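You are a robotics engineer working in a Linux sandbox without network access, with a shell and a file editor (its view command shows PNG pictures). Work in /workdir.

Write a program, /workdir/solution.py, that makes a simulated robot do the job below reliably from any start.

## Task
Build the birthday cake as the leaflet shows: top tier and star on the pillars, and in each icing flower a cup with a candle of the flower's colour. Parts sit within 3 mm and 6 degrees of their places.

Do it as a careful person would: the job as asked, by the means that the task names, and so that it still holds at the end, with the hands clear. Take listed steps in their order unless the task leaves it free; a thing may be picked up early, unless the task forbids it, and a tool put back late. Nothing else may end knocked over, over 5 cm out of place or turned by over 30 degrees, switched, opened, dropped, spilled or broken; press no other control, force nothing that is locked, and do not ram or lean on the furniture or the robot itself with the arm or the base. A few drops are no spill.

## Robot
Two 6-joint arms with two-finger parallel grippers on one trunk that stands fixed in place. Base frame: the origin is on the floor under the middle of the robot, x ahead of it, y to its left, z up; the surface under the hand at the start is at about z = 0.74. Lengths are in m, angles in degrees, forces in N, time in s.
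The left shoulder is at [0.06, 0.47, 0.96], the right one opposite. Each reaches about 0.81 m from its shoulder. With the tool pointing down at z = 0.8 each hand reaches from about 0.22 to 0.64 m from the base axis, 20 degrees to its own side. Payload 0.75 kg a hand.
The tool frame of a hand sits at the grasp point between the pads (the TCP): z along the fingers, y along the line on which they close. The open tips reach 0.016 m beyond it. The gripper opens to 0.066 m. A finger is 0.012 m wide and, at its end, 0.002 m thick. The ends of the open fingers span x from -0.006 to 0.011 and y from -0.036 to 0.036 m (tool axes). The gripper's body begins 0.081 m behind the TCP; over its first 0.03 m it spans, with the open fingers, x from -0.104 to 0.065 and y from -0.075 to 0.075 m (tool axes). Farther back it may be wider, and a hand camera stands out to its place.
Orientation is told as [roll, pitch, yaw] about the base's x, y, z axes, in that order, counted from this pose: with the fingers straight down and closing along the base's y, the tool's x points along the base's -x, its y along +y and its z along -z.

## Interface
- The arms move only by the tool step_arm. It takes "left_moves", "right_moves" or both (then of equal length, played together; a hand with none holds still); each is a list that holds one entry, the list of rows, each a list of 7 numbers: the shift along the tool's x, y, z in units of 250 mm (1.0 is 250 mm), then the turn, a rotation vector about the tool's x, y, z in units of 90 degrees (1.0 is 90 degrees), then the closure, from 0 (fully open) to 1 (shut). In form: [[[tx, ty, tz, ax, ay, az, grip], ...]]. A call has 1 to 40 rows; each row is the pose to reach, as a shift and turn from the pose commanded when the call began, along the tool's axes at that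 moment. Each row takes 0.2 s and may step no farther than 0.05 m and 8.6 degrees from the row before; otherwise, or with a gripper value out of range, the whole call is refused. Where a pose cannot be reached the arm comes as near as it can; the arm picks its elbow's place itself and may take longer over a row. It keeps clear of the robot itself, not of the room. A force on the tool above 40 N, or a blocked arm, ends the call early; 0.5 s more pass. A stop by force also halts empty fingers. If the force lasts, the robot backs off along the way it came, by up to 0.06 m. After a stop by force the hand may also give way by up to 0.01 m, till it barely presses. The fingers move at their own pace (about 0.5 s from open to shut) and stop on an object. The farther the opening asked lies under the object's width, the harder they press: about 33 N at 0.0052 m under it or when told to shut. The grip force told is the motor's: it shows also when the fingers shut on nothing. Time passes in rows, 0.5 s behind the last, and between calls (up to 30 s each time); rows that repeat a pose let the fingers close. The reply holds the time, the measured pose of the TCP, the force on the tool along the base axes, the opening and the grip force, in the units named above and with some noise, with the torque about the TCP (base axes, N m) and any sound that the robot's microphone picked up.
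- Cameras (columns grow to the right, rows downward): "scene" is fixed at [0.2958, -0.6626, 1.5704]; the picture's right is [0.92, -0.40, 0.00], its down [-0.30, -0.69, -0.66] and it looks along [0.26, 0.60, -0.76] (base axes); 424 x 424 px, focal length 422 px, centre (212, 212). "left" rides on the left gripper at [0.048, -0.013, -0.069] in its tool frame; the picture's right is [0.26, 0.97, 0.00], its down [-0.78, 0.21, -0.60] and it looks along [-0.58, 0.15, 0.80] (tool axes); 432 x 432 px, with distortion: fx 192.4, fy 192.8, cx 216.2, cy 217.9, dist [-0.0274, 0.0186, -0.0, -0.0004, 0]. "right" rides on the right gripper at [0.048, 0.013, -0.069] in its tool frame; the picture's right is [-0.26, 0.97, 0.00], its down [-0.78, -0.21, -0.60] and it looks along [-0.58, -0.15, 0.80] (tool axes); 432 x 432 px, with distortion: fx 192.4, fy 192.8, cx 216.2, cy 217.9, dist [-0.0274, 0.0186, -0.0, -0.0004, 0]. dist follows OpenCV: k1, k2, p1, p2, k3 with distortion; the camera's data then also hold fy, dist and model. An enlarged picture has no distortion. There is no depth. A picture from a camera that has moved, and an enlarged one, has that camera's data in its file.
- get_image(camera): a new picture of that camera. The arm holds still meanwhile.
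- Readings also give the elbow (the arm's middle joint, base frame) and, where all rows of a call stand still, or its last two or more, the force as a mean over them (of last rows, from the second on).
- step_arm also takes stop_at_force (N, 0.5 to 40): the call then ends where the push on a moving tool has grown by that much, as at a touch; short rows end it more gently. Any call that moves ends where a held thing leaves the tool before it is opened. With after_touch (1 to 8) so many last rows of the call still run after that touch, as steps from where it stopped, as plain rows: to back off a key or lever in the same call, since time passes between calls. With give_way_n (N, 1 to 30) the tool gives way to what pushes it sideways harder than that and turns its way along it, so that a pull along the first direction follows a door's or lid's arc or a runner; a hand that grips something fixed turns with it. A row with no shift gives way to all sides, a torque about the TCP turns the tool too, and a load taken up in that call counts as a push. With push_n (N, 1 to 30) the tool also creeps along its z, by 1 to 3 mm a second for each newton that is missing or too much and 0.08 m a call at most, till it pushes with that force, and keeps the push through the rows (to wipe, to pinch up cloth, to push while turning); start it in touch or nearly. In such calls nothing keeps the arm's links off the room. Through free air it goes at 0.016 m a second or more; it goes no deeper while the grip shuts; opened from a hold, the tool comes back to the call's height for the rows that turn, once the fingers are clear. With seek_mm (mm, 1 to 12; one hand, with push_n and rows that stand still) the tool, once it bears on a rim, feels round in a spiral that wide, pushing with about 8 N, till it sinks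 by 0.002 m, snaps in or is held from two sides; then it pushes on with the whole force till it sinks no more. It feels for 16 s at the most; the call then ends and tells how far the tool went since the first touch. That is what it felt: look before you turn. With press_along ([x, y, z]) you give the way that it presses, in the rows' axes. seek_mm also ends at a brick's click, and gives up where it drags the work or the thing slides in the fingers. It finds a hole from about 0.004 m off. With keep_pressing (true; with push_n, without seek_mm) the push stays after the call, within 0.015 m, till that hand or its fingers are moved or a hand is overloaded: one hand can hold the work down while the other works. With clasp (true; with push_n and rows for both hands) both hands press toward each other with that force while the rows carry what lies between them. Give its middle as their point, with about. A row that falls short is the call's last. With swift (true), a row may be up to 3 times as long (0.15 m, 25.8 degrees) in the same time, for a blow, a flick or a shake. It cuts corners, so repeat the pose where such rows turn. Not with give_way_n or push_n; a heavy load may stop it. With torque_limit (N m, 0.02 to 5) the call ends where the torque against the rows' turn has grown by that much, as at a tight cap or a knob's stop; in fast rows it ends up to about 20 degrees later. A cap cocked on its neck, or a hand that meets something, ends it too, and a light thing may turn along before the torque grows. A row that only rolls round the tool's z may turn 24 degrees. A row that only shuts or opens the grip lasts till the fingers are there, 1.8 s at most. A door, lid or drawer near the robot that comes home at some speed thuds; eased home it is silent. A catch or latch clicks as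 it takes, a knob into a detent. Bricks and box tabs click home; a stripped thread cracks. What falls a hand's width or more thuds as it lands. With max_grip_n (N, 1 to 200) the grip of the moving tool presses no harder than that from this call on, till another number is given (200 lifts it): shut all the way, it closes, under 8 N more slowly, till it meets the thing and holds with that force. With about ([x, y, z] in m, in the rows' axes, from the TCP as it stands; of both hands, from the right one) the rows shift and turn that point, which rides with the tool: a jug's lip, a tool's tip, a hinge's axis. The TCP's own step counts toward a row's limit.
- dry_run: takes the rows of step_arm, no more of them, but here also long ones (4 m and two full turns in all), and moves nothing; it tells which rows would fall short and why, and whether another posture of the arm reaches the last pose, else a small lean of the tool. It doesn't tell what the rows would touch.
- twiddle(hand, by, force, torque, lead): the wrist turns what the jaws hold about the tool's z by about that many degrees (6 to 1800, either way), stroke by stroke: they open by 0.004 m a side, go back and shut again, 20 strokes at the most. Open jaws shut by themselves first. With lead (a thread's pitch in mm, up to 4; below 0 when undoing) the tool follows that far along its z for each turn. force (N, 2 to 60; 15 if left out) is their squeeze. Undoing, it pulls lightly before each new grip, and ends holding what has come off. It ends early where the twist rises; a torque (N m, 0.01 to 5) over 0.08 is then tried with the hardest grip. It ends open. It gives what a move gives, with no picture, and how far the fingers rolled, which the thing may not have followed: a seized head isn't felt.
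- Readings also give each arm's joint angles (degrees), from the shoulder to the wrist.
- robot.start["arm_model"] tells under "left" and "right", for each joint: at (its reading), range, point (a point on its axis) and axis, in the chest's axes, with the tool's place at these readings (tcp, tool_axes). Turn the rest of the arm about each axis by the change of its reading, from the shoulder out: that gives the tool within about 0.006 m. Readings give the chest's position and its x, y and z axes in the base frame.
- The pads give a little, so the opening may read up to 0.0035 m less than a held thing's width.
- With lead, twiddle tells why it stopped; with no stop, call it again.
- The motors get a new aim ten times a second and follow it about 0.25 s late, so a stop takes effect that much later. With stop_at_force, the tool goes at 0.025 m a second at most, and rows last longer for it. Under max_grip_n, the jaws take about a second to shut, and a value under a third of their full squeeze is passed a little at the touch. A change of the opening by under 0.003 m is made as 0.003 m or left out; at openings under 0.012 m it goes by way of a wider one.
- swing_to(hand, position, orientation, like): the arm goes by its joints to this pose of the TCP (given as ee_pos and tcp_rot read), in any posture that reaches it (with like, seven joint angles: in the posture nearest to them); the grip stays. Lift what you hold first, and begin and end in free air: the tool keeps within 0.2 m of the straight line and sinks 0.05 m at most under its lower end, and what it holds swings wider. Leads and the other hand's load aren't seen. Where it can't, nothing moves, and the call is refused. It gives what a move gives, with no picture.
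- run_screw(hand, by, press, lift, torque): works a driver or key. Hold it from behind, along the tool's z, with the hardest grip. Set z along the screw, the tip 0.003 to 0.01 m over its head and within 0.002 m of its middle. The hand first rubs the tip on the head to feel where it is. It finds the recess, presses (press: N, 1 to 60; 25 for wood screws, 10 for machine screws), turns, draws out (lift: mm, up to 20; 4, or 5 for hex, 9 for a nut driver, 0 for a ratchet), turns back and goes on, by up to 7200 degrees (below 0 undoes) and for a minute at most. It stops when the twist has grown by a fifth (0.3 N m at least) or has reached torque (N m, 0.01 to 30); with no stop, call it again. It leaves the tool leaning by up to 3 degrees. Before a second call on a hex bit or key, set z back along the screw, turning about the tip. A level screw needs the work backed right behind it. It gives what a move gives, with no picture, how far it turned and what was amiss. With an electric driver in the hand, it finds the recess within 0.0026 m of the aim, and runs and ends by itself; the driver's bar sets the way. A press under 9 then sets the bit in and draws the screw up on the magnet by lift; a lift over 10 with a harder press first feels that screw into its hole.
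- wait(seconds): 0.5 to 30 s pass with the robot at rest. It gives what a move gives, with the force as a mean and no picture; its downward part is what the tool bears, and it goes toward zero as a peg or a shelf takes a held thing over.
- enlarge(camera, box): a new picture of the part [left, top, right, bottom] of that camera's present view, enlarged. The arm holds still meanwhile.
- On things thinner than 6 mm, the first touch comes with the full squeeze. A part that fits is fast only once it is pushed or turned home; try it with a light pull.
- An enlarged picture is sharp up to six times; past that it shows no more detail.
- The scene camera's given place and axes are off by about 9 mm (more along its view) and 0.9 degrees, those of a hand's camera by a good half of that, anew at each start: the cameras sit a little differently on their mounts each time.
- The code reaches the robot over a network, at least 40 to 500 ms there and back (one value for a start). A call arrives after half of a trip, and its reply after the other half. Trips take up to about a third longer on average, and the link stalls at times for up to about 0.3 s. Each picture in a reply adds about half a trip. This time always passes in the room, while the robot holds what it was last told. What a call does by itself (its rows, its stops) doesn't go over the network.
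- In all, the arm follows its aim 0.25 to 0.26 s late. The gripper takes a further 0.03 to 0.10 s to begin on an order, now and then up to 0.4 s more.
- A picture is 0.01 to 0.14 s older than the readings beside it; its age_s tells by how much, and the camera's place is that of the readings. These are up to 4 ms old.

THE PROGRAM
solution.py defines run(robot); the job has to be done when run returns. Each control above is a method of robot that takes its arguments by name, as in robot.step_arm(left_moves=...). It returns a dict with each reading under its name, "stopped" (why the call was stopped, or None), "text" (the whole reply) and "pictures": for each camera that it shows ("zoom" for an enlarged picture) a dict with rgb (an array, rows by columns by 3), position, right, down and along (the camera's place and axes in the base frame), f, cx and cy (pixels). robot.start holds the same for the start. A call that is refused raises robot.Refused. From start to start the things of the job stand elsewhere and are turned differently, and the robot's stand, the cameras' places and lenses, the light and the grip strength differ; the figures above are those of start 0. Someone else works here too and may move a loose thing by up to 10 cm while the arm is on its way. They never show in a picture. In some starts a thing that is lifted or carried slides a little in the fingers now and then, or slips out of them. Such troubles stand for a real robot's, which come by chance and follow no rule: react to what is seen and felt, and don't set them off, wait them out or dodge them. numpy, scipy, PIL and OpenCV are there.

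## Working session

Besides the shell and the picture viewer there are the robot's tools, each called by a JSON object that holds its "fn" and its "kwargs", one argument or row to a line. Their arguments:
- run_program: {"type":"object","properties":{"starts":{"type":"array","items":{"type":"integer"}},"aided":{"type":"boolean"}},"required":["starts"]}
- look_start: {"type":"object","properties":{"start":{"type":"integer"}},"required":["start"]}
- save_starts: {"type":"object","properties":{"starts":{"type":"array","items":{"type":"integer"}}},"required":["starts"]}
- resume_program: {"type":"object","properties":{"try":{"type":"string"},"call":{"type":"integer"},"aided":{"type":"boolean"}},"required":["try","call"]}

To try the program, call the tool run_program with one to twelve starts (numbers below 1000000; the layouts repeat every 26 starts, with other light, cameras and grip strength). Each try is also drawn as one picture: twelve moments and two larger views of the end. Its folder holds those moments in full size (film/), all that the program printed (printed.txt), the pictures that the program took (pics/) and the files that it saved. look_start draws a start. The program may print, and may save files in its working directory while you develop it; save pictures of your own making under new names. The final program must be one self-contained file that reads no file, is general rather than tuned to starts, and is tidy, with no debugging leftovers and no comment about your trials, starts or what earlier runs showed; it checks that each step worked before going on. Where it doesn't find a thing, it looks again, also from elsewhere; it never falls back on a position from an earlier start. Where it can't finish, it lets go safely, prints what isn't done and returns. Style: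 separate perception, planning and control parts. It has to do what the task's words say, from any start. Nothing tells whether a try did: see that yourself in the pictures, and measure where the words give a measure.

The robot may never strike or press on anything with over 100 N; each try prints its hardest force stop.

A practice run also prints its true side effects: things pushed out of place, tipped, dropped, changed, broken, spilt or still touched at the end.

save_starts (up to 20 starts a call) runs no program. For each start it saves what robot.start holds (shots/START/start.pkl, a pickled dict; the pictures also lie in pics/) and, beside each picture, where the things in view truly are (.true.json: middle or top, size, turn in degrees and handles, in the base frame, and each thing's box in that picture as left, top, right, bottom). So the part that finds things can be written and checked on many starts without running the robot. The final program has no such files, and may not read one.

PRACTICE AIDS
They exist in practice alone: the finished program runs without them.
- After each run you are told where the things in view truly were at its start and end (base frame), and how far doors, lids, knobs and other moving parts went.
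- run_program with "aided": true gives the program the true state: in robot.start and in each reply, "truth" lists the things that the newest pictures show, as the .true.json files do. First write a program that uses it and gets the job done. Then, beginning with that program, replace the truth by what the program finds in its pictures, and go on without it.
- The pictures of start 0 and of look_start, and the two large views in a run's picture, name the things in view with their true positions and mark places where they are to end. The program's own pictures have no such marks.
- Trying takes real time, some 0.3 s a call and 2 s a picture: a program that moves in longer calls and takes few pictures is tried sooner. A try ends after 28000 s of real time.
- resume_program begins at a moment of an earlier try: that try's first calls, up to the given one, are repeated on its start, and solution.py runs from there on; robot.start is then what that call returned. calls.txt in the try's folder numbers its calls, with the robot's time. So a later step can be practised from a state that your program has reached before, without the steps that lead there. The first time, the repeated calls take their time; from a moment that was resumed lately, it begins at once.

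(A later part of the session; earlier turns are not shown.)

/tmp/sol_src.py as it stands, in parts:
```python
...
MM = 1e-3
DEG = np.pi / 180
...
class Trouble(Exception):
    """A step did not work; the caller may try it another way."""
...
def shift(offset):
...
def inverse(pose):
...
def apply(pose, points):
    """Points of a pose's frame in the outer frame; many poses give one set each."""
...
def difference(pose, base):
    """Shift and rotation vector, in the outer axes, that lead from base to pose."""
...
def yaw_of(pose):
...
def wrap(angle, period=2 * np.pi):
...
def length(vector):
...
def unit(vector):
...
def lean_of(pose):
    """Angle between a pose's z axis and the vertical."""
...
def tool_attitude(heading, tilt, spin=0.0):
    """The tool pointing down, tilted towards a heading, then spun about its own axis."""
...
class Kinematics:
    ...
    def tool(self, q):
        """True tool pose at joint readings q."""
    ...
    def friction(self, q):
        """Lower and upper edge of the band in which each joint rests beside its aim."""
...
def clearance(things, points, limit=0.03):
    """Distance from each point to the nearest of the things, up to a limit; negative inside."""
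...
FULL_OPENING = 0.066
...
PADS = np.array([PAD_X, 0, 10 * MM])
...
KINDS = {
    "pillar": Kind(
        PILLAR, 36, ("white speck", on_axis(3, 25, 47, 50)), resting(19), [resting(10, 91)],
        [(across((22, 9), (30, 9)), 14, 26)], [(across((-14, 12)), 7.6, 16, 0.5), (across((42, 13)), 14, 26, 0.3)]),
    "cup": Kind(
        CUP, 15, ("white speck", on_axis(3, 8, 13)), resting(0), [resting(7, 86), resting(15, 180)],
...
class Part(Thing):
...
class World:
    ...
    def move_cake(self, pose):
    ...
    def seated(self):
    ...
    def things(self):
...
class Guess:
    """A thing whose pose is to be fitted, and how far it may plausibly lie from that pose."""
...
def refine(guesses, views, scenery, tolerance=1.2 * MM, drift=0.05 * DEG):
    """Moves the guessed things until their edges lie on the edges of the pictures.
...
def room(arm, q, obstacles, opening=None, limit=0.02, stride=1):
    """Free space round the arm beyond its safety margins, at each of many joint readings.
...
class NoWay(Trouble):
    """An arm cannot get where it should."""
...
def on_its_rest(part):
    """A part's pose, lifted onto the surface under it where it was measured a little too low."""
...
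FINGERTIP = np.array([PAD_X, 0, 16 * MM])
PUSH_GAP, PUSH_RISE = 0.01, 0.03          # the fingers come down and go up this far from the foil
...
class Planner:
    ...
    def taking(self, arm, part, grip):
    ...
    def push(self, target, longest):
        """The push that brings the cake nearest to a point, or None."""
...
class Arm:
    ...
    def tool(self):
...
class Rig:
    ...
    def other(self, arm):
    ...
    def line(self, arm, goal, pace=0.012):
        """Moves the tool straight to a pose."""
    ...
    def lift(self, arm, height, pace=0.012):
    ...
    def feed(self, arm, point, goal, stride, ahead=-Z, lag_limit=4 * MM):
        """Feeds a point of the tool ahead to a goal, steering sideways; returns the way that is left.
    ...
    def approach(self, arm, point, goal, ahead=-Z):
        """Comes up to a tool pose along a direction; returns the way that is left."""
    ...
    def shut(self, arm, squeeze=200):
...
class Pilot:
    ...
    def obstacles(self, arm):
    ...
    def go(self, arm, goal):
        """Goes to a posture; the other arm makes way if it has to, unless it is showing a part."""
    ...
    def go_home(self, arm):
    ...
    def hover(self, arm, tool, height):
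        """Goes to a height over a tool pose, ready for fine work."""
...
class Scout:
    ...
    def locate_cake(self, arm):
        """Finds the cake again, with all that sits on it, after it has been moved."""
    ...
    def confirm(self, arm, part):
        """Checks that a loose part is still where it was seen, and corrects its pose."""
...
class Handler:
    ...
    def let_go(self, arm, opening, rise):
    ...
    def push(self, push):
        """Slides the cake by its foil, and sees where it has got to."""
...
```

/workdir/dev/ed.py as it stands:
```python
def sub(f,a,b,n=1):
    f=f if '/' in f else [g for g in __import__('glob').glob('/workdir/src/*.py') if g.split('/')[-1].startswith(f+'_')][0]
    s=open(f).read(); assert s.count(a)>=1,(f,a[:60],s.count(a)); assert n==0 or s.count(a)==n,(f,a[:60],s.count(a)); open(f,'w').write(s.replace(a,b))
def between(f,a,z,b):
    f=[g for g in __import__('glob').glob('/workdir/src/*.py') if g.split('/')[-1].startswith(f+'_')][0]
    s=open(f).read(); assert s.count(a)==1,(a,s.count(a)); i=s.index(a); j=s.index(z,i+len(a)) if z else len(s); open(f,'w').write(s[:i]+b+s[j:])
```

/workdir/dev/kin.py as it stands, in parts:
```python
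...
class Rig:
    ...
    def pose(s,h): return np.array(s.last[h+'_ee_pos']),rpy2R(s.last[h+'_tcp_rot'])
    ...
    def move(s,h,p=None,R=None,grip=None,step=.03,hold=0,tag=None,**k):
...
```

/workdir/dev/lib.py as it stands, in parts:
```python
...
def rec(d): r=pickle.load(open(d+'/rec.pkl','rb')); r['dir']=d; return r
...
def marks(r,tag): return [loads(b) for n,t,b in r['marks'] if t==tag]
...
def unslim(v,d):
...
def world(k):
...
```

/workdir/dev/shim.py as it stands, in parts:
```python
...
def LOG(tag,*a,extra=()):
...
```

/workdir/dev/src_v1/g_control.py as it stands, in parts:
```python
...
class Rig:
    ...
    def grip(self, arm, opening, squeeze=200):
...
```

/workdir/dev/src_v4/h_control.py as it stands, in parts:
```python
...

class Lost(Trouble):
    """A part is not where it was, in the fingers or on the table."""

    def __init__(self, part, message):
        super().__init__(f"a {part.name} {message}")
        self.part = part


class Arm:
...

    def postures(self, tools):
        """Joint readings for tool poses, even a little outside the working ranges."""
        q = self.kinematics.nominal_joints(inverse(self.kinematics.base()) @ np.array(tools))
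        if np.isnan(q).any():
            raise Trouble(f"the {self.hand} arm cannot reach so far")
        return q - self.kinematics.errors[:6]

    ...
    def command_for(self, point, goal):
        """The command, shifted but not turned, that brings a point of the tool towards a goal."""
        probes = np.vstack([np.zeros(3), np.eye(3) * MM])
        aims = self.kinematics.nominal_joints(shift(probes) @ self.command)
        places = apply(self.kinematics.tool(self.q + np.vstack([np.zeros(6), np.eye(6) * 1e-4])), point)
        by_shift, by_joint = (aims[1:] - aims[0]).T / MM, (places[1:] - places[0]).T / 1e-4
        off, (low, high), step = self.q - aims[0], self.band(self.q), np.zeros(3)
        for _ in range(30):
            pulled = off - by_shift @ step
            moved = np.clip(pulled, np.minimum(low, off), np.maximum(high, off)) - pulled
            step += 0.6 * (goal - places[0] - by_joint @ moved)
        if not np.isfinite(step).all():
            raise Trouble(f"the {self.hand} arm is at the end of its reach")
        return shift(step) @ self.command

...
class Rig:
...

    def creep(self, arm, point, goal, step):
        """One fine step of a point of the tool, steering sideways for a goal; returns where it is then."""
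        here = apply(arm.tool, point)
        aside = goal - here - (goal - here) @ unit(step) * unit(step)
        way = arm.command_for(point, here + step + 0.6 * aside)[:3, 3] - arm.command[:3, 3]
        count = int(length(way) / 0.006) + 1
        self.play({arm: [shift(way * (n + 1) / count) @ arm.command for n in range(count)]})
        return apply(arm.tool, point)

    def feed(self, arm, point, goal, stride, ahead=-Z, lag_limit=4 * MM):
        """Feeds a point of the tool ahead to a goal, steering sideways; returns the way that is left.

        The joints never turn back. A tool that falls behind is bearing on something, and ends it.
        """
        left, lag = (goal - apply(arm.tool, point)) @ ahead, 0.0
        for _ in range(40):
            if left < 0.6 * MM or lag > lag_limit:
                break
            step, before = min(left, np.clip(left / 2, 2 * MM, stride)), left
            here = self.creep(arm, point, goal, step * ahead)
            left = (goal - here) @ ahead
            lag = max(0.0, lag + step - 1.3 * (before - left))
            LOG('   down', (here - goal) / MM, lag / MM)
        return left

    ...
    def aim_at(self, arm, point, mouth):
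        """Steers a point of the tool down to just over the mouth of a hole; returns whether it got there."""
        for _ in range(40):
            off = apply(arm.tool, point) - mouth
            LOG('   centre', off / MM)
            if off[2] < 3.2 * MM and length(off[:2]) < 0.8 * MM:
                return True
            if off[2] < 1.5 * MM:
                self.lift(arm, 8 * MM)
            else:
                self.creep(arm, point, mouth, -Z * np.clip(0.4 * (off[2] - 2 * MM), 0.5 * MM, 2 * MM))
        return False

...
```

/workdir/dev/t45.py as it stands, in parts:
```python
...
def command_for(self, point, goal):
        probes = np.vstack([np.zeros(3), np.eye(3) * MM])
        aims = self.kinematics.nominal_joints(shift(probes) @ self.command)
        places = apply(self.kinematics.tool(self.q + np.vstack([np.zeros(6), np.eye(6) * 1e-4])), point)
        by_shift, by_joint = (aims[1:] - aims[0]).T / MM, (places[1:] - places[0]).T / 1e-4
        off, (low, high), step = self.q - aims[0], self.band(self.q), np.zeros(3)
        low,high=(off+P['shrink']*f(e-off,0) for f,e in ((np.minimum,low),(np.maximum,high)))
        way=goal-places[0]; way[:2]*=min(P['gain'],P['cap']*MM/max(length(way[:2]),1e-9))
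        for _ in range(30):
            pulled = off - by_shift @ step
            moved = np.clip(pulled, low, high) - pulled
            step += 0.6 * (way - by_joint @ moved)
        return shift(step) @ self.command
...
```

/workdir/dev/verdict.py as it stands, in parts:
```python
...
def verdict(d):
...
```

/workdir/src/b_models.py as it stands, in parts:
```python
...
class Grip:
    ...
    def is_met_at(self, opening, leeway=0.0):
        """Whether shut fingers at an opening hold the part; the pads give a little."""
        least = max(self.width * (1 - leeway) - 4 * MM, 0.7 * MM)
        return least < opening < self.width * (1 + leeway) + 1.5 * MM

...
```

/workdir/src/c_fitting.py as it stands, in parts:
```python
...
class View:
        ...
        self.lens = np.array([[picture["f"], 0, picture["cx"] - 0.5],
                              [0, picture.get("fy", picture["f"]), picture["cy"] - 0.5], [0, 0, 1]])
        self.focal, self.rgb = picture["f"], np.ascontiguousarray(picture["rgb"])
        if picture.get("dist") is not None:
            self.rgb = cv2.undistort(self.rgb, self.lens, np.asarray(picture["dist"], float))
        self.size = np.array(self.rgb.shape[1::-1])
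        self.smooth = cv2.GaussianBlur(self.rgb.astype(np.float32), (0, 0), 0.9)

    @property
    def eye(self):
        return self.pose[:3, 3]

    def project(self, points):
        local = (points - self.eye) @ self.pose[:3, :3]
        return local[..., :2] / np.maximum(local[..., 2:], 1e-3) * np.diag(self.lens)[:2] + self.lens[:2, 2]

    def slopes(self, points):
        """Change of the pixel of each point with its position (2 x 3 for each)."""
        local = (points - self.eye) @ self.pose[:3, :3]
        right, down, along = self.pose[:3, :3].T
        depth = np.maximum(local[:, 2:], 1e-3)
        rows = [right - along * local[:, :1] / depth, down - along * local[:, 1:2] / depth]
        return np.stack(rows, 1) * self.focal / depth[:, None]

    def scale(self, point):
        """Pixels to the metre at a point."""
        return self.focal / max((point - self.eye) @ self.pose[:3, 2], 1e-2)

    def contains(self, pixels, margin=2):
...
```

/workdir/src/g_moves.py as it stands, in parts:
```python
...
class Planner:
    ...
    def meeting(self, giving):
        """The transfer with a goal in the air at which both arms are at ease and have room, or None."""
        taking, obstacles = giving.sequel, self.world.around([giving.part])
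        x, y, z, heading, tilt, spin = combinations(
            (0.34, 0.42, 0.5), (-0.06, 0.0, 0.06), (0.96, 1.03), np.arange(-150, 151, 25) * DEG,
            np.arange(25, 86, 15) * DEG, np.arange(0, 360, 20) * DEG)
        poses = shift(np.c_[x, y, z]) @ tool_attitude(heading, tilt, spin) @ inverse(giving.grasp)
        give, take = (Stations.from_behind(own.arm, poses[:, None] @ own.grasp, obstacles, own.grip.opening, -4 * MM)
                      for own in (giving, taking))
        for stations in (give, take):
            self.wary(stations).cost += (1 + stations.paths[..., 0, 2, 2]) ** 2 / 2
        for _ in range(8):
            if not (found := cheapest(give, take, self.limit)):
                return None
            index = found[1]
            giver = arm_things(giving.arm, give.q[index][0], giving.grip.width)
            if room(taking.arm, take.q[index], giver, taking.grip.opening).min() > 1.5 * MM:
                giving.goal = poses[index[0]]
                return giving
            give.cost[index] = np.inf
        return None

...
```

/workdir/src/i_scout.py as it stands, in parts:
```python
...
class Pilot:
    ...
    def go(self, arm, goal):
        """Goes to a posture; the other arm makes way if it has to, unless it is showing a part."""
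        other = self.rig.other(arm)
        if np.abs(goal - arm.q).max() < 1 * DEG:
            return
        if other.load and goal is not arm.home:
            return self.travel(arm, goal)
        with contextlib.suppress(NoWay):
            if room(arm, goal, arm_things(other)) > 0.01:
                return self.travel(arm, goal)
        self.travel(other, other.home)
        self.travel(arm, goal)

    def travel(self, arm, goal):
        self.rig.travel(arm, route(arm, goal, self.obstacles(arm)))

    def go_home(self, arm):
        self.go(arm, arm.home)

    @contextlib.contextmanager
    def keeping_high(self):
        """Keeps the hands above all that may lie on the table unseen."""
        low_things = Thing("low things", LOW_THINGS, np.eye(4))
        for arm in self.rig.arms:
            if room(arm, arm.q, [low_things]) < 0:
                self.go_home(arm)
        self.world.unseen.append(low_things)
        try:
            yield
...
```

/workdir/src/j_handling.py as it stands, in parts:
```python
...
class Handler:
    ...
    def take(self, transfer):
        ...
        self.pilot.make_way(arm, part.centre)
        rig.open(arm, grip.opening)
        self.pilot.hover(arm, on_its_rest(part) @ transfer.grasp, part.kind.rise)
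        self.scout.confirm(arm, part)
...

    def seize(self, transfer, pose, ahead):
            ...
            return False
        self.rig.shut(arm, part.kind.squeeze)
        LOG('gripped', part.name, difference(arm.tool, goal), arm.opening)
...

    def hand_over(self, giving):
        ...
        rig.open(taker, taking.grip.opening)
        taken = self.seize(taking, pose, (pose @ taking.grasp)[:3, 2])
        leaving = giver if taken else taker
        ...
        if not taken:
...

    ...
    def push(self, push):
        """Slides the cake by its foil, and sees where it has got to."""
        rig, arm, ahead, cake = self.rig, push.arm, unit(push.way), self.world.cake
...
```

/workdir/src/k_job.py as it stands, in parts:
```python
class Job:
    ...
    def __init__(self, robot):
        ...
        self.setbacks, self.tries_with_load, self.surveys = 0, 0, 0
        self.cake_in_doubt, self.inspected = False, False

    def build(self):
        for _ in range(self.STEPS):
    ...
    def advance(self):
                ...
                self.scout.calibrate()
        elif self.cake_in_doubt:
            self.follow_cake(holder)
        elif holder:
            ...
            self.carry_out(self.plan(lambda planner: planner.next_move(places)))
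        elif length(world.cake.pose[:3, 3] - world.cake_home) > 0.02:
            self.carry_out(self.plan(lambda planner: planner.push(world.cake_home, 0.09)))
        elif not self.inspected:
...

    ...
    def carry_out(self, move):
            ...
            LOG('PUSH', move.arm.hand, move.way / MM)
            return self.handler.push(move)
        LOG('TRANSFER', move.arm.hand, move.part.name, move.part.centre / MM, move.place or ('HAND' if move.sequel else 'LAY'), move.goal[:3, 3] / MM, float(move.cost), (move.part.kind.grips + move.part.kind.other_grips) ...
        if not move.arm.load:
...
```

```bash
cd /workdir; cp -r src dev/src_v5; cd dev; cat > e8.py <<'EOF'
from ed import *
# --- control
sub('h','''    def postures(self, tools):
''','''    @property
    def held_down(self):
        """How far the tool is below where friction alone could keep it."""
        free = self.aim + np.clip(self.q - self.aim, *self.kinematics.friction(self.q))
        return (self.kinematics.tool(free) - self.tool)[2, 3]

    def levers(self, point):
        """How a point of the tool moves with each joint (rows)."""
        places = apply(self.kinematics.tool(self.q + np.vstack([np.zeros(6), np.eye(6) * 1e-4])), point)
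        return (places[1:] - places[0]) / 1e-4

    def postures(self, tools):
''')
sub('h','''        places = apply(self.kinematics.tool(self.q + np.vstack([np.zeros(6), np.eye(6) * 1e-4])), point)
        by_shift, by_joint = (aims[1:] - aims[0]).T / MM, (places[1:] - places[0]).T / 1e-4
''','''        by_shift, by_joint, way = (aims[1:] - aims[0]).T / MM, self.levers(point).T, goal - apply(self.tool, point)
''')
sub('h','step += 0.6 * (goal - places[0] - by_joint @ moved)','step += 0.6 * (way - by_joint @ moved)')
sub('h','''    def creep(self, arm, point, goal, step):
''','''    def draw_out(self, arm, height):
        """Lifts a held part, at first by short steps; returns False, with the part set back, if it sticks."""
        start = arm.tool
        for step in np.array([2, 3, 4, 4, 4]) * MM:
            self.line(arm, shift(((arm.tool - start)[2, 3] + step) * Z) @ start, 0.008)
            LOG('   up', difference(arm.tool, start)[:3] / MM, float(arm.held_down / MM))
            if arm.held_down > 8 * MM:
                self.ease(arm, start)
                return False
        self.line(arm, shift(height * Z) @ start, 0.008)
        return True

    def ease(self, arm, goal):
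        """Moves the tool to a pose nearby, and no longer presses or pulls."""
        arm.band_errors = np.zeros((2, 6))
        self.line(arm, goal)

    def shove(self, arm, point, touch, way):
        """Pushes the cake along a level way from the tool pose of the touch; returns how far it went.

        The joints are braced for the push. It ends early where the point of the tool rises or is held up.
        """
        ahead, gone, lag = unit(way), 0.0, 0.0
        self.line(arm, touch)
        for count in range(40):
            if count < 2:
                arm.band_errors -= GIVE / 2 * (arm.levers(point) @ ahead)
            step, before = min(6 * MM, length(way) - gone), gone
            self.line(arm, shift((gone + step) * ahead) @ touch)
            off = apply(arm.tool, point) - apply(touch, point)
            gone = off @ ahead
            lag = max(0.0, lag + step - 1.3 * (gone - before))
            LOG('   shove', (off - gone * ahead) / MM, float(gone / MM), float(lag / MM))
            if gone > length(way) - 2 * MM or off[2] > 4 * MM or lag > 0.02:
                break
        return gone

    def creep(self, arm, point, goal, step):
''')
between('h','''        for _ in range(40):
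            off = apply(arm.tool, point) - mouth
''','''            else:
                self.creep(arm, point, mouth''','''        start = shift(mouth + 9 * MM * Z - apply(arm.tool, point)) @ arm.tool
        for _ in range(40):
            off, turned = apply(arm.tool, point) - mouth, length(difference(arm.tool, start)[3:]) > 3 * DEG
            LOG('   centre', off / MM, *['T'] * int(turned))
            if off[2] < 3.2 * MM and length(off[:2]) < 0.8 * MM and not turned:
                return True
            if off[2] < 1.5 * MM or turned:
                self.line(arm, start)
''')
sub('h','''class Lost(Trouble):''','''GIVE = np.array([2.0, 1.7, 1.2, 3.9, 2.3, 0.0]) * DEG    # of each joint to a push on the cake, per metre of lever


class Lost(Trouble):''')
sub('h','def feed(self, arm, point, goal, stride, ahead=-Z, lag_limit=4 * MM):','def feed(self, arm, point, goal, stride, ahead=-Z):')
sub('h','lag > lag_limit','lag > 4 * MM')
# --- pilot
sub('i','''    @contextlib.contextmanager
    def keeping_high''','''    def has_room_to_open(self, arm, opening):
        return opening < arm.opening + 2 * MM or room(arm, arm.q, self.obstacles(arm), opening) > 4 * MM

    def open(self, arm, opening):
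        """Opens an empty hand; at home, if there is no room for that here."""
        if not self.has_room_to_open(arm, opening):
            self.go_home(arm)
        self.rig.open(arm, opening)

    @contextlib.contextmanager
    def keeping_high''')
sub('i','''            with contextlib.suppress(NoWay):
                return self.go(arm, q)
        raise NoWay(f"the {arm.hand} camera''','''            with contextlib.suppress(NoWay):
                self.go(arm, q)
                if arm.closure == 1 and not arm.load and self.has_room_to_open(arm, FULL_OPENING):
                    self.rig.open(arm, FULL_OPENING)
                return
        raise NoWay(f"the {arm.hand} camera''')
# --- handling
between('j','''        rig.open(arm, grip.opening)
        self.pilot.hover(arm, on_its_rest''','''        self.rig.shut(arm, part.kind.squeeze)''','''        self.pilot.open(arm, grip.opening)
        self.pilot.hover(arm, on_its_rest(part) @ transfer.grasp, part.kind.rise)
        self.scout.confirm(arm, part)
        if not self.seize(transfer, part.pose, -Z, 7 * MM):
            self.let_go(arm, grip.opening, part.kind.rise)
            raise Lost(part, "could not be taken")
        self.world.loose.remove(part)
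        if not rig.draw_out(arm, part.kind.rise):
            self.world.loose.append(part)
            self.let_go(arm, grip.opening, part.kind.rise)
            raise Trouble(f"a {part.name} sticks in its hole")

    def seize(self, transfer, pose, ahead, leeway):
        """Brings the open fingers round a part at a pose and shuts them; returns whether they hold it.

        They may be held up short of it by a leeway.
        """
        arm, part, goal = transfer.arm, transfer.part, pose @ transfer.grasp
        left = self.rig.approach(arm, PADS, goal, ahead)
        if left > leeway:
            LOG('blocked', part.name, difference(arm.tool, goal))
            return False
        if left > 2 * MM:
            LOG('eased', float(left / MM))
            self.rig.ease(arm, shift(-(left + 0.5 * MM) * ahead) @ goal)
''')
sub('j','(pose @ taking.grasp)[:3, 2])','(pose @ taking.grasp)[:3, 2], 4 * MM)')
between('j','''        """Slides the cake by its foil, and sees''',None,'''        """Slides the cake by its foil."""
        rig, arm, ahead, cake = self.rig, push.arm, unit(push.way), self.world.cake
        back, gone = shift(-PUSH_GAP * ahead), 0.0
        self.pilot.go_home(rig.other(arm))
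        rig.shut(arm)
        self.pilot.hover(arm, back @ push.tool, PUSH_RISE)
        if rig.approach(arm, FINGERTIP, back @ push.tool) < 3 * MM:
            gone = rig.shove(arm, FINGERTIP, push.tool, push.way)
            self.world.move_cake(shift(ahead * max(0.0, gone - 2 * MM)) @ cake.pose)
            rig.ease(arm, back @ shift(gone * ahead + 2 * MM * Z) @ push.tool)
        rig.lift(arm, PUSH_RISE)
        if gone < min(0.015, length(push.way) / 2):
            raise Trouble("the cake could not be pushed")
''')
# --- job
sub('k','''        self.cake_in_doubt, self.inspected = False, False
''','''        self.cake_in_doubt, self.inspected = False, False
        self.pusher = None    # the arm that has pushed the cake since it was last seen
''')
sub('k','''        elif self.cake_in_doubt:
''','''        elif self.pusher:
            self.scout.locate_cake(self.pusher)
            self.pusher = None
        elif self.cake_in_doubt:
''')
sub('k','''            return self.handler.push(move)
''','''            self.pusher = move.arm
            return self.handler.push(move)
''')
sub('k','world.cake_home) > 0.02:\n            self.carry_out','world.cake_home) > 0.03:\n            self.carry_out')
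# --- models, planner
sub('b','self.width * (1 + leeway) + 1.5 * MM','self.width * (1 + leeway) + 0.7 * MM')
sub('g','''        poses = shift(np.c_[x, y, z]) @ tool_attitude(heading, tilt, spin) @ inverse(giving.grasp)
''','''        poses = shift(np.c_[x, y, z]) @ tool_attitude(heading, tilt, spin) @ inverse(giving.grasp)
        poses = poses[clearance(obstacles, np.c_[x, y, z], 0.08) > 0.07]
''')
EOF
python3 e8.py; cd ..; sed -n 100,218p src/c_fitting.py; grep -n "inspect" runs/033_start59/full.txt | cut -c1-170
```

```text
    weights = np.clip(length(direction) * length(view.eye - points) / view.focal, 0, 1)
    normals = unit(direction)[:, ::-1] * [1, -1]
    return points, pixels, normals, slopes, weights


def edges_across(view, pixels, normals, reach):
    """Offsets and strengths of the picture's edges along the normal through each pixel."""
    offsets = np.arange(-reach - 2, reach + 3)
    line = pixels[:, None] + normals[:, None] * offsets[:, None]
    side = 1.2 * (normals[:, ::-1] * [1, -1])[:, None]
    colours = sum(view.lookup(view.smooth, line + s * side) for s in (-1, 0, 1)) / 3
    light = cv2.blur(colours.mean(2), (5, 1), borderType=cv2.BORDER_REPLICATE)[:, 1:-1] + 12
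    change = length(contrast(colours[:, 2:] - colours[:, :-2], 2.0))
    before, here, after = change[:, :-2], change[:, 1:-1], change[:, 2:]
    crest = (here >= before) & (here > after) & view.contains(line[:, 2:-2], 4)
    fine = (after - before) / np.maximum(2 * (2 * here - before - after), 1e-6)
    return offsets[2:-2] + fine * crest, crest * edge_strength(here / light[:, 1:-1])


class Guess:
    """A thing whose pose is to be fitted, and how far it may plausibly lie from that pose."""

    def __init__(self, thing, position, angle, axes=np.eye(3), pivot=None):
        self.thing, self.expected = thing, thing.pose.copy()
        self.pivot = thing.shape.centre if pivot is None else apply(inverse(thing.pose), pivot)
        spread = np.r_[np.broadcast_to(position, 3) * MM, np.broadcast_to(angle, 3) * DEG]
        frame = np.kron(np.eye(2), axes)
        self.stiffness = frame @ np.diag(spread ** -2.0) @ frame.T
        self.score, self.seen, self.information = 0.0, 0, np.zeros((6, 6))

    def departure(self):
        at = shift(self.pivot)
        return difference(self.thing.pose @ at, self.expected @ at)

    def doubt(self, point):
        """How far the fit leaves a point of the thing undetermined sideways."""
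        lever = np.c_[np.eye(3), -np.cross(np.eye(3), self.thing.pose[:3, :3] @ (point - self.pivot))][:2]
        return np.sqrt(np.linalg.eigvalsh(lever @ np.linalg.inv(self.information + self.stiffness) @ lever.T).max())


def refine(guesses, views, scenery, tolerance=1.2 * MM, drift=0.05 * DEG):
    """Moves the guessed things until their edges lie on the edges of the pictures.

    The camera of each station may turn by about the drift (one for all, or one each); the poses
    that the cameras settle at are returned. A guess then holds the share of its visible edge
    points that were met (score), their number (seen) and what they tell.
    """
    stations = list({view.station: None for view in views})
    first, size = 6 * len(guesses), 6 * len(guesses) + 3 * len(stations)
    given, turned = [view.pose for view in views], np.zeros((len(stations), 3))
    for width in tolerance * np.array([1.0, 0.6, 0.35, 0.15, 0.0]):
        blocks = []
        for (g, guess), view in itertools.product(enumerate(guesses), views):
            points, pixels, normals, slopes, weights = visible_edges(guess.thing, view, scenery)
            if len(points) < 5:
                continue
            scale = view.scale(points.mean(0))
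            finest = max(0.7, 0.15 * MM * scale)
            spread = max(width * scale, finest)
            offsets, strengths = edges_across(view, pixels, normals, int(2.5 * spread) + 2)
            push = (normals[:, None] @ slopes)[:, 0]
            rows = np.zeros((len(points), size))
            pivot = apply(guess.thing.pose, guess.pivot)
            rows[:, 6 * g:6 * g + 6] = np.c_[push, np.cross(points - pivot, push)]
            s = first + 3 * stations.index(view.station)
            rows[:, s:s + 3] = -np.cross(points - view.eye, push)
            blocks.append((g, rows, offsets, strengths, weights, spread, finest))
        prior = np.diag(np.r_[np.zeros(first), np.repeat(np.broadcast_to(drift, len(stations)), 3) ** -2])
        for g, guess in enumerate(guesses):
            prior[6 * g:6 * g + 6, 6 * g:6 * g + 6] = guess.stiffness
        away = np.concatenate([guess.departure() for guess in guesses] + [turned.ravel()])
        step = np.zeros(size)
        for _ in range(5):
            system, wanted, tally = np.zeros((size, size)), np.zeros(size), np.zeros((len(guesses), 2))
            for g, rows, offsets, strengths, weights, spread, finest in blocks:
                misses = offsets - (rows @ step)[:, None]
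                pulls = strengths * np.exp(-0.5 * (misses / spread) ** 2)
                total = pulls.sum(1) + 1e-9
                trust = weights * total / (total + 0.15) / (2 * finest) ** 2
                system += rows.T @ (rows * trust[:, None])
                wanted += rows.T @ (trust * (pulls * offsets).sum(1) / total)
                met = (strengths * (np.abs(misses) < 1.6 * finest)).max(1)
                tally[g] += weights @ np.minimum(met / 0.35, 1), weights.sum()
            step = np.linalg.solve(system + prior, wanted - prior @ away)
        turned += step[first:].reshape(-1, 3)
        for g, guess in enumerate(guesses):
            own = slice(6 * g, 6 * g + 6)
            guess.thing.pose = nudged(guess.thing.pose, step[own], apply(guess.thing.pose, guess.pivot))
            guess.score, guess.seen = tally[g, 0] / (tally[g, 1] + 5), tally[g, 1]
            guess.information = system[own, own]
        for view, pose in zip(views, given):
            view.pose = nudged(pose, np.r_[0, 0, 0, turned[stations.index(view.station)]])
    settled = [view.pose for view in views]
    for view, pose in zip(views, given):
        view.pose = pose
    return settled


def overlays(shape, poses, offsets, view, scenery, blur):
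    """How many edge points overlay a picture's edges, for each pose shifted by each offset, and how many show."""
    width = max(1.0, blur * view.scale(apply(poses[0], shape.centre)))
    field = cv2.GaussianBlur(view.edge_field(), (0, 0), width) * width * 2.5
    votes, shown = np.zeros((len(poses), len(offsets))), np.zeros((len(poses), 1))
    for index, pose in enumerate(poses):
        _, pixels, normals, slopes, weights = visible_edges(Thing("", shape, pose), view, scenery)
        some = slice(None, None, 1 + len(pixels) // 130)
        if len(pixels):
            found = view.lookup(field, pixels[some, None] + np.swapaxes(slopes[some] @ offsets.T, 1, 2))
            angle = 2 * bearing(normals[some])[:, None]
            overlay = np.minimum(found[..., 0] * np.cos(angle) + found[..., 1] * np.sin(angle), 0.8)
            votes[index], shown[index] = weights[some] @ overlay * some.step, weights.sum()
    return votes, shown


def best_matches(shape, poses, offsets, views, scenery, blur, count=3):
    """The poses, each shifted by one of the offsets, whose edges best overlay the pictures."""
    votes, shown = map(sum, zip(*(overlays(shape, poses, offsets, view, scenery, blur) for view in views)))
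    shares = votes / (shown + 5)
    return [shift(offsets[shares[index].argmax()]) @ poses[index] for index in np.argsort(-shares.max(1))[:count]]
284:1300 inspect pillar [0.75/186] -0.5 -0.7 -0.1; 0.35
285:1300 inspect pillar [0.71/386] -0.7 0.0 -0.3; 1.61
286:1300 inspect pillar [0.72/378] -0.3 0.5 -0.6; 0.21
287:1300 inspect pillar [0.78/376] -0.3 -0.3 0.2; 0.15
288:1300 inspect cup [0.91/269] -0.1 -0.0 -0.2; 1.24
289:1300 inspect cup [0.81/126] 0.1 1.1 -2.1; 1.41
290:1300 inspect cup [0.56/297] -2.7 -1.5 0.4; 6.39
291:1300 inspect cup [0.93/267] 0.1 0.6 -0.8; 0.08537
292:1300 inspect cup [0.22/66] 1.0 3.2 0.2; 1.94
293:1300 inspect cup [0.80/128] -0.1 -0.6 -0.7; 0.61
294:1300 inspect plate [0.89/784] -1.0 -0.6 -0.1; 0.11
295:1300 inspect tier [0.87/742] -3.0 -0.9 -0.0; 0.21
296:1300 inspect star [0.77/837] -2.0 -0.7 0.3; 3.29
297:1300 inspect pink candle [0.90/397] -0.2 5.5 0.2; 6.15
298:1300 inspect pink candle [0.84/339] 3.2 -2.7 -2.4; 8.91
299:1300 inspect blue candle [0.82/179] 0.8 1.1 -0.3; 1.20
300:1300 inspect blue candle [0.50/336] -6.4 0.8 2.1; 6.68
301:1300 inspect yellow candle [0.53/517] -6.2 -4.3 -0.3; 12.28
302:1300 inspect yellow candle [0.92/317] -0.3 0.7 -0.1; 0.37
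```

```bash
cd /workdir/dev; cat lib.py | head -50; cat verdict.py; sed -n 1,30p show.py; sed -n 1,60p ../src/c_fitting.py
```

```text
import glob,sys,types,numpy as np,cv2,pickle,time
np.set_printoptions(precision=4,suppress=True,linewidth=200)
def source(): return ''.join(open(f).read() for f in sorted(glob.glob('/workdir/src/[a-z]_*.py')))
S=types.ModuleType('sol'); sys.modules['sol']=S
open('/tmp/sol_src.py','w').write(source())
exec(compile(source(),'/tmp/sol_src.py','exec'),S.__dict__)
globals().update({k:v for k,v in S.__dict__.items() if not k.startswith('__')})
from lg import load,picof,sheet,plot,rundir
def campose(p): return make_pose(Rotation.from_matrix(np.array([p['right'],p['down'],p['along']]).T).as_matrix(),p['position'])
def overlay(view,things,scenery=(),k=2,col=(0,255,0)):
    im=cv2.resize(view.rgb,None,fx=k,fy=k,interpolation=cv2.INTER_CUBIC)
    for t in things:
        for u in visible_edges(t,view,scenery)[1]: cv2.circle(im,tuple(np.rint(((u+.5)*k-.5)*16).astype(int).tolist()),14,col,-1,cv2.LINE_AA,4)
    return im
exec(compile(open('/workdir/dev/shim.py').read(),'shim','exec'),S.__dict__); loads=S.loads; dumps=S.dumps
def rdir(n,s=None): return sorted(glob.glob(f'/workdir/runs/{n:03d}_start{"*" if s is None else s}'))[-1]
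def rec(d): r=pickle.load(open(d+'/rec.pkl','rb')); r['dir']=d; return r
import functools,os
@functools.lru_cache(None)
def _files(d): return sorted((f for f in glob.glob(d+'/pics/*.png') if not os.path.basename(f).startswith('000_')),key=lambda f:int(os.path.basename(f).split('_')[0]))
def png(d,n,cam=None): return np.ascontiguousarray(cv2.imread(_files(d)[n-1] if n else f'{d}/pics/000_{cam}.png')[...,::-1])
def marks(r,tag): return [loads(b) for n,t,b in r['marks'] if t==tag]
def revive(v,d,n):
    if hasattr(v,'middle'):
        p=dict(rgb=png(d,n),f=v.focal[0],fy=v.focal[1],cx=v.middle[0]+.5,cy=v.middle[1]+.5,dist=v.distortion if v.distortion.any() else None)
        return View(p,v.pose,v.station,v.occluders)
def alltruth(r):
    out=[]
    for l in [r['start']]+[l.get('reply',{}) for l in r['log']]:
        for t in l.get('truth',[]) or []:
            if not any(o['name']==t['name'] and np.linalg.norm(np.subtract(o['centre'],t['centre']))<.004 for o in out): out.append(t)
    return out
def truthframe(job,T):
    c=[t for t in T if 'iced' in t['name']][0]; P=job.world.cake.pose; yaw=yaw_of(P)+wrap(c['yaw']*DEG-yaw_of(P),np.pi)
    return P@inverse(planar(*c['centre'][:2],CAKE_TOP,yaw))
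def surveys():
    for d in [rdir(11)]+sorted(glob.glob('/workdir/runs/012_*')):
        r=rec(d); job=marks(r,'calibrated')[0]; M=marks(r,'survey')
        yield r,job,[revive(v,d,n-1) for v,z,n in M],[revive(z,d,n) for v,z,n in M]
def unslim(v,d):
    v.rgb=png(d,v.n); v.smooth=cv2.GaussianBlur(v.rgb.astype(np.float32),(0,0),0.9); return v
def bright(im,g=.7): return ((im/255.)**g*255).astype(np.uint8)
def worlds():
    out={}
    for d in sorted(glob.glob('/workdir/runs/0*')):
        if int(os.path.basename(d)[:3])>=17 and os.path.exists(d+'/rec.pkl'):
            f=f'/workdir/dev/worlds/{int(d.split("start")[1])%26}.pkl'
            if not os.path.exists(f):
                M=[b for n,t,b in rec(d)['marks'] if t=='surveyed']
                if M and len(loads(M[0]).world.loose)==19: open(f,'wb').write(M[0])
from lib import *
def verdict(d):
    r=rec(d)
    if not r['start'].get('truth'): return
    log=r['log']; last=max(i for i,l in enumerate(log) if l['name']=='step_arm' and l['args'].get('left_moves',l['args'].get('right_moves'))[0][-1][6]==1.0)
    pics=[l['reply']['truth'] for l in log[last:] if l.get('reply',{}).get('pictures') and l['reply'].get('truth')]; T=[]
    for t in [t for p in pics[::-1] for t in p]:
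        if not any(o['name']==t['name'] and np.linalg.norm(np.subtract(o['centre'],t['centre']))<.008 for o in T): T.append(t)
    job=marks(r,'move')[-1]; c=[t for t in T if 'iced' in t['name']][0]; y=yaw_of(job.world.cake.pose); y+=wrap(c['yaw']*DEG-y,np.pi); P=planar(*c['centre'][:2],0,y)
    c0=[t for l in [r['start']]+[l.get('reply',{}) for l in log[:60]] for t in l.get('truth',[]) or [] if 'iced' in t['name']]
    H=dict(pillar=.8325,cup=.8215,plate=.886,tier=.8995,star=.9375,candle=.855); out={}
    for p in job.world.places:
        g=apply(P,np.r_[p.local[:2,3],H[p.name]]); C=[t for t in T if {'cup':'cup','candle':f'{p.colour} striped'}.get(p.name,p.name) in t['name'] and 'board' not in t['name']]
        t=min(C,key=lambda t:length(t['centre']-g),default=None)
        if t is None or length(t['centre']-g)>.015: out.setdefault(p.name,[]).append('?'); continue
        e=(t['centre']-g)/MM; tw=f"/{wrap(t['yaw']-y/DEG,360/p.kind.symmetry):.0f}" if p.kind.symmetry else ''
        out.setdefault(p.name,[]).append(f"{length(e[:2]):.1f}{'' if abs(e[2])<1.1 else f'z{e[2]:.1f}'}/{t['tilt']}{tw}")
    print(d.split('start')[1],' '.join(f"{k[:3]} {' '.join(v)};" for k,v in out.items()),'cake',np.round(np.subtract(c['centre'],c0[0]['centre'])[:2]/MM),round(c['yaw']-c0[0]['yaw']))
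if __name__=='__main__':
    for d in sorted(glob.glob(f'/workdir/runs/{int(sys.argv[1]):03d}_*')):
        try: verdict(d)
        except Exception as e: print(d,repr(e))
from lib import *
# show.py run [start] first count [cols size]
a=sys.argv[1].split(':'); d=rdir(int(a[0]),a[1] if len(a)>1 else None); r=rec(d); M=[(n,loads(b)) for n,t,b in r['marks'] if t=='view']
sel=[i for s in sys.argv[2].split(',') for i in (range(*map(int,s.split('-'))) if '-' in s else [int(s)])] if sys.argv[2][0]!='c' else [i for i,(n,_) in enumerate(M) if int(sys.argv[2][1:].split('-')[0])<=n<=int(sys.argv[2].split('-')[-1].lstrip('c'))]
ims=[];lab=[]
F=_f=sorted(glob.glob(d+'/pics/*.png'))
for i in sel:
    if i>=len(M): break
    n,(tag,v,things)=M[i]; unslim(v,d); v.rgb=bright(v.rgb,.8)
    ims.append(overlay(v,[t for t in things if t.name in KINDS or t.name=='cake'],things)); lab.append(f'{i} call {n} {tag}')
sheet(ims,'/workdir/pics/o.png',int(sys.argv[3]) if len(sys.argv)>3 else 3,int(sys.argv[4]) if len(sys.argv)>4 else 500,lab)


# ======================================================================================
# Perception: pictures, and fitting models to their edges
# ======================================================================================

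class View:
    """A picture, freed of distortion, with the true pose of its camera."""

    def __init__(self, picture, pose, station=None, occluders=()):
        self.pose, self.station, self.occluders = pose, station, list(occluders)
        self.lens = np.array([[picture["f"], 0, picture["cx"] - 0.5],
                              [0, picture.get("fy", picture["f"]), picture["cy"] - 0.5], [0, 0, 1]])
        self.focal, self.rgb = picture["f"], np.ascontiguousarray(picture["rgb"])
        if picture.get("dist") is not None:
            self.rgb = cv2.undistort(self.rgb, self.lens, np.asarray(picture["dist"], float))
        self.size = np.array(self.rgb.shape[1::-1])
        self.smooth = cv2.GaussianBlur(self.rgb.astype(np.float32), (0, 0), 0.9)

    @property
    def eye(self):
        return self.pose[:3, 3]

    def project(self, points):
        local = (points - self.eye) @ self.pose[:3, :3]
        return local[..., :2] / np.maximum(local[..., 2:], 1e-3) * np.diag(self.lens)[:2] + self.lens[:2, 2]

    def slopes(self, points):
        """Change of the pixel of each point with its position (2 x 3 for each)."""
        local = (points - self.eye) @ self.pose[:3, :3]
        right, down, along = self.pose[:3, :3].T
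        depth = np.maximum(local[:, 2:], 1e-3)
        rows = [right - along * local[:, :1] / depth, down - along * local[:, 1:2] / depth]
        return np.stack(rows, 1) * self.focal / depth[:, None]

    def scale(self, point):
        """Pixels to the metre at a point."""
        return self.focal / max((point - self.eye) @ self.pose[:3, 2], 1e-2)

    def contains(self, pixels, margin=2):
        return ((pixels >= margin) & (pixels <= self.size - 1 - margin)).all(-1)

    def lookup(self, image, pixels):
        """Values of an image at pixels (rows x columns x 2); zero outside."""
        pixels = np.clip(pixels, -9, 9999).astype(np.float32)
        return cv2.remap(image, pixels[..., 0], pixels[..., 1], cv2.INTER_LINEAR)

    def covered_by(self, things):
        """Mask of the pixels within the outlines of things."""
        mask = np.zeros(self.rgb.shape[:2], np.uint8)
        for thing in things:
            points = apply(thing.pose, thing.shape.corners)
            points = points[(points - self.eye) @ self.pose[:3, 2] > 5 * MM]
            if len(points) > 2:
                cv2.fillConvexPoly(mask, cv2.convexHull(self.project(points).astype(np.int32)), 1)
        return cv2.dilate(mask, np.ones((7, 7), np.uint8)) > 0

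    def edge_field(self):
        """Thin edges of the picture, each as its strength times (cos, sin) of twice its normal."""
        light = self.smooth.mean(2, keepdims=True) + 12
```

```bash
cd /workdir/dev; cat > t63.py <<'EOF'
from lib import *
from verdict import verdict
import copy
for d in sorted(glob.glob('/workdir/runs/033_*')):
    r=rec(d); V=[x for x in marks(r,'view') if x[0]=='inspected'][-4:]
    if not V: continue
    views=[unslim(x[1],d) for x in V]; things=V[-1][2]; job=marks(r,'move')[-1]; w=job.world
    cake=[t for t in things if t.name=='cake'][0]; parts=[t for t in things if t.name in KINDS]
    w.cake.pose=cake.pose; w.loose=[]
    for p,t in zip(w.places,parts): assert p.name==t.name; p.part=Part(t.name,t.pose)
    t0=time.time()
    for tol in (4*MM,2*MM):
        G=[Guess(t,0.05,0.05) for t in [w.cake]+w.seated() if t.name!='candle']
        for v,p in zip(views,refine(G,views,w.things(),tol,1*DEG)): v.pose=p
    G=[Guess(w.cake,(1,1,.3),(.05,.05,1),pivot=w.cake.pose[:3,3])]+[Guess(p.part,1,4,pivot=p.part.pose[:3,3]) for p in w.places]
    for tol in (2*MM,1*MM): refine(G,views,w.things(),tol,.3*DEG)
    out={}
    for p,g in zip(w.places,G[1:]):
        e=(apply(p.part.pose,p.kind.shape.centre)-apply(w.cake.pose@p.local,p.kind.shape.centre))/MM
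        tw=f"/{wrap(yaw_of(p.part.pose)-yaw_of(w.cake.pose),2*np.pi/p.kind.symmetry)/DEG:.0f}" if p.kind.symmetry else ''
        out.setdefault(p.name,[]).append(f"{length(e[:2]):.1f}{'' if abs(e[2])<1.1 else f'z{e[2]:.1f}'}/{lean_of(p.part.pose)/DEG:.0f}{tw}[{g.score*10:.0f}]")
    verdict(d); print('  ',' '.join(f"{k[:3]} {' '.join(v)};" for k,v in out.items()),f'{time.time()-t0:.0f}s')
EOF
OMP_NUM_THREADS=1 python3 t63.py 2>&1 | cut -c1-330
```

```text
46 pil 0.7/0 0.7/0 0.7/0 0.7/0; cup 0.2/0 0.2/0 1.4/0 ? 0.2/0 0.0/0; pla 1.4/0/0; tie 1.0/0; sta 2.2/4/0; can 0.2/0 0.2/0 1.2/0 0.2/0 1.4/0 ?; cake [-3. -4.] 29
   pil 0.7/0[8] 0.5/1[8] 0.9/0[8] 0.6/0[7]; cup 0.4/1[9] 0.5/0[9] 0.4/0[9] 0.6/1[8] 0.4/0[8] 0.6/1[9]; pla 0.6/0/-0[9]; tie 1.2/0[9]; sta 3.0/4/-1[9]; can 1.1/2[9] 0.7/0[9] 2.4/1[8] 1.0/1[9] 0.4/0[8] 1.1/1[9]; 24s
47 pil 1.0/0 0.8/0 0.4/0 0.7/0; cup 0.4/0 0.9/0 ? 0.9/0 0.3/0 0.4/0; pla 1.4/0/-1; tie 1.4/0; sta 1.0/3/-1; can 1.3/0 0.9/0 0.9/0 ? ? 0.4/0; cake [0. 1.] 0
   pil 0.5/0[9] 0.5/0[7] 0.4/0[9] 0.3/0[7]; cup 2.5z1.9/3[7] 0.5/1[9] 0.4/1[9] 0.3/1[9] 0.3/0[9] 0.8/1[7]; pla 1.4/0/-1[9]; tie 1.2/0[9]; sta 0.8/3/-1[9]; can 0.2/0[8] 0.6/0[9] 0.8/0[8] 0.6/0[8] 0.2/0[9] 0.6/0[9]; 24s
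48 pil 0.4/0 0.4/0 1.2/0 0.6/0; cup 0.5/0 0.3/0 0.8/0 ? 0.8/0 1.0/0; pla 1.0/0/0; tie 1.4/0; sta 2.2/4/7; can 0.5/0 1.2/0 0.3/0 0.8/0 ? 1.0/0; cake [ 3. -2.] 2
   pil 0.4/0[8] 0.5/0[9] 0.5/0[8] 0.6/0[9]; cup 0.8/0[0] 0.4/0[9] 0.2/1[9] 0.1/0[9] 0.2/0[8] 0.2/1[9]; pla 1.2/0/0[9]; tie 1.3/0[9]; sta 1.8/5/7[9]; can 0.5/1[8] 0.3/0[9] 0.7/0[8] 0.7/2[8] 0.3/0[9] 0.2/0[9]; 25s
51 pil 0.5/0 1.2/0 0.5/0 0.5/0; cup 1.0/0 0.5/0 ? 1.4/0 0.5/0 ?; pla 0.0/0/0; tie 1.0/0; sta 1.4/4/-1; can 1.0/0 1.4/0 0.5/0 ? 1.0/0 ?; cake [1. 0.] 0
   pil 0.5/0[8] 0.1/1[8] 0.3/0[7] 0.4/0[8]; cup 0.8z-1.6/9[5] 0.5/1[9] 0.4/1[8] 0.2/3[7] 0.2/1[9] 0.3/1[9]; pla 0.4/0/0[9]; tie 0.6/0[9]; sta 1.2/4/-0[9]; can 0.7/0[9] 0.8/0[8] 0.7/0[9] 0.7/0[8] 0.7/0[9] 0.1/0[8]; 26s
59 pil 0.4/0 0.9/0 1.0/0 0.7/0; cup 0.7/0 ? ? 1.5/0 1.5/0 1.1/0; pla 1.0/0/0; tie 2.0/0; sta 1.4/3/7; can 0.7/0 1.5/0 ? 1.8/7 2.1/4 ?; cake [4. 9.] 4
   pil 0.6/1[8] 0.6/1[8] 0.5/0[7] 0.6/0[8]; cup 0.3/1[9] 0.3/1[8] 0.6/1[9] 0.5/0[9] 1.4/2[3] 0.2/1[8]; pla 1.1/0/1[9]; tie 1.6/0[9]; sta 1.6/3/7[8]; can 0.3/1[9] 2.3z-2.1/3[9] 0.4/0[8] 3.5z-2.2/6[4] 2.4/4[8] 0.6/0[9]; 23s
61 pil 0.1/0 0.9/0 0.9/0 1.1/0; cup 0.5/0 0.6/0 ? 0.5/0 0.4/0 ?; pla 0.0/0/0; tie 0.0/0; sta 1.4/4/-2; can 1.1/0 1.1/0 ? 3.0/7 0.8/0 ?; cake [-9. -3.] -349
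   pil 0.4/0[7] 0.6/0[7] 0.5/0[8] 0.6/0[7]; cup 0.4/0[9] 0.4/2[9] 0.9/2[8] 0.8/1[8] 0.2/1[9] 0.5/1[8]; pla 0.4/0/-0[9]; tie 0.6/0[9]; sta 0.9/4/-0[8]; can 0.7/0[9] 0.9/0[9] 0.9/1[7] 3.3/6[8] 1.6/4[4] 0.9/0[8]; 26s
70 pil 0.6/0 1.1/0 0.4/0 1.2/0; cup 1.0/0 0.4/0 0.6/0 0.2/0 ? ?; pla 1.0/0/0; tie 1.0/0; sta 1.0/4/-1; can 1.0/0 0.2/0 1.1/0 ? ? 1.1/0; cake [-4. -3.] -9
   pil 0.4/0[8] 0.4z-2.1/1[7] 0.5/1[8] 0.6/0[7]; cup 0.3/1[8] 0.5/1[8] 0.3/0[8] 0.4/0[8] 0.0/1[8] 0.5/1[8]; pla 0.6/0/-0[9]; tie 1.2/0[9]; sta 0.6/4/-1[8]; can 0.6/0[9] 0.3/0[9] 1.2/2[8] 0.3/1[8] 2.2z2.8/6[5] 0.5/0[9]; 24s
71 pil 1.4/0 0.9/0 0.6/0 1.2/0; cup 1.2/0 ? 0.8/0 0.3/0 ? 1.1/0; pla 2.0/0/0; tie 2.0/0; sta 2.0/0/-1; can 0.8/0 0.8/0 ? 0.5/0 ? 1.1/0; cake [ 0. -1.] 1
   pil 0.6/0[8] 0.6/0[8] 0.6/1[7] 0.2/0[8]; cup 0.4/0[9] 0.3/0[9] 0.6/1[8] 0.3/0[9] 0.3/0[9] 0.5/1[9]; pla 1.2/0/0[9]; tie 1.5/0[9]; sta 1.6/0/-0[8]; can 0.8/0[8] 0.8/0[9] 3.3z-2.6/7[8] 0.1/0[8] 0.4/0[9] 0.4/0[9]; 27s
79 pil 0.3/0 1.2/0 0.3/0 0.3/0; cup ? 1.0/0 1.2/0 ? 1.4/0 0.3/0; pla 1.0/0/0; tie 1.0/0; sta 1.0/4/0; can 1.0/0 1.0/0 1.0/0 ? 1.2/0 ?; cake [-15.  -1.] 2
   pil 0.2/0[8] 0.7/0[8] 0.7/1[8] 0.3/0[7]; cup 0.3/0[8] 0.3/1[8] 0.4/0[8] 0.5/1[9] 0.3/1[9] 0.4/1[9]; pla 0.8/0/-0[9]; tie 1.2/0[9]; sta 0.9/4/-1[8]; can 0.6/0[9] 0.9/1[9] 0.5/0[8] 0.5/0[8] 1.2/1[8] 0.6/0[9]; 23s
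83 pil 0.7/0 0.7/0 0.7/0 0.4/0; cup 0.9/0 0.8/0 0.8/0 ? 0.8/0 ?; pla 0.0/0/1; tie 1.4/0; sta 2.2/4/1; can 0.2/0 0.9/0 0.8/0 ? 0.8/0 ?; cake [ 2. -1.] -7
   pil 0.5/0[8] 0.7/0[7] 0.5/0[7] 0.6/0[7]; cup 0.2/2[8] 0.5/1[9] 0.4/0[9] 0.3/0[9] 0.3/1[9] 0.2/1[9]; pla 0.6/0/1[9]; tie 1.3/0[9]; sta 2.7/4/1[8]; can 0.8/0[9] 1.6/2[8] 1.0/0[9] 3.2/7[8] 0.6/0[9] 0.9/0[9]; 23s
```

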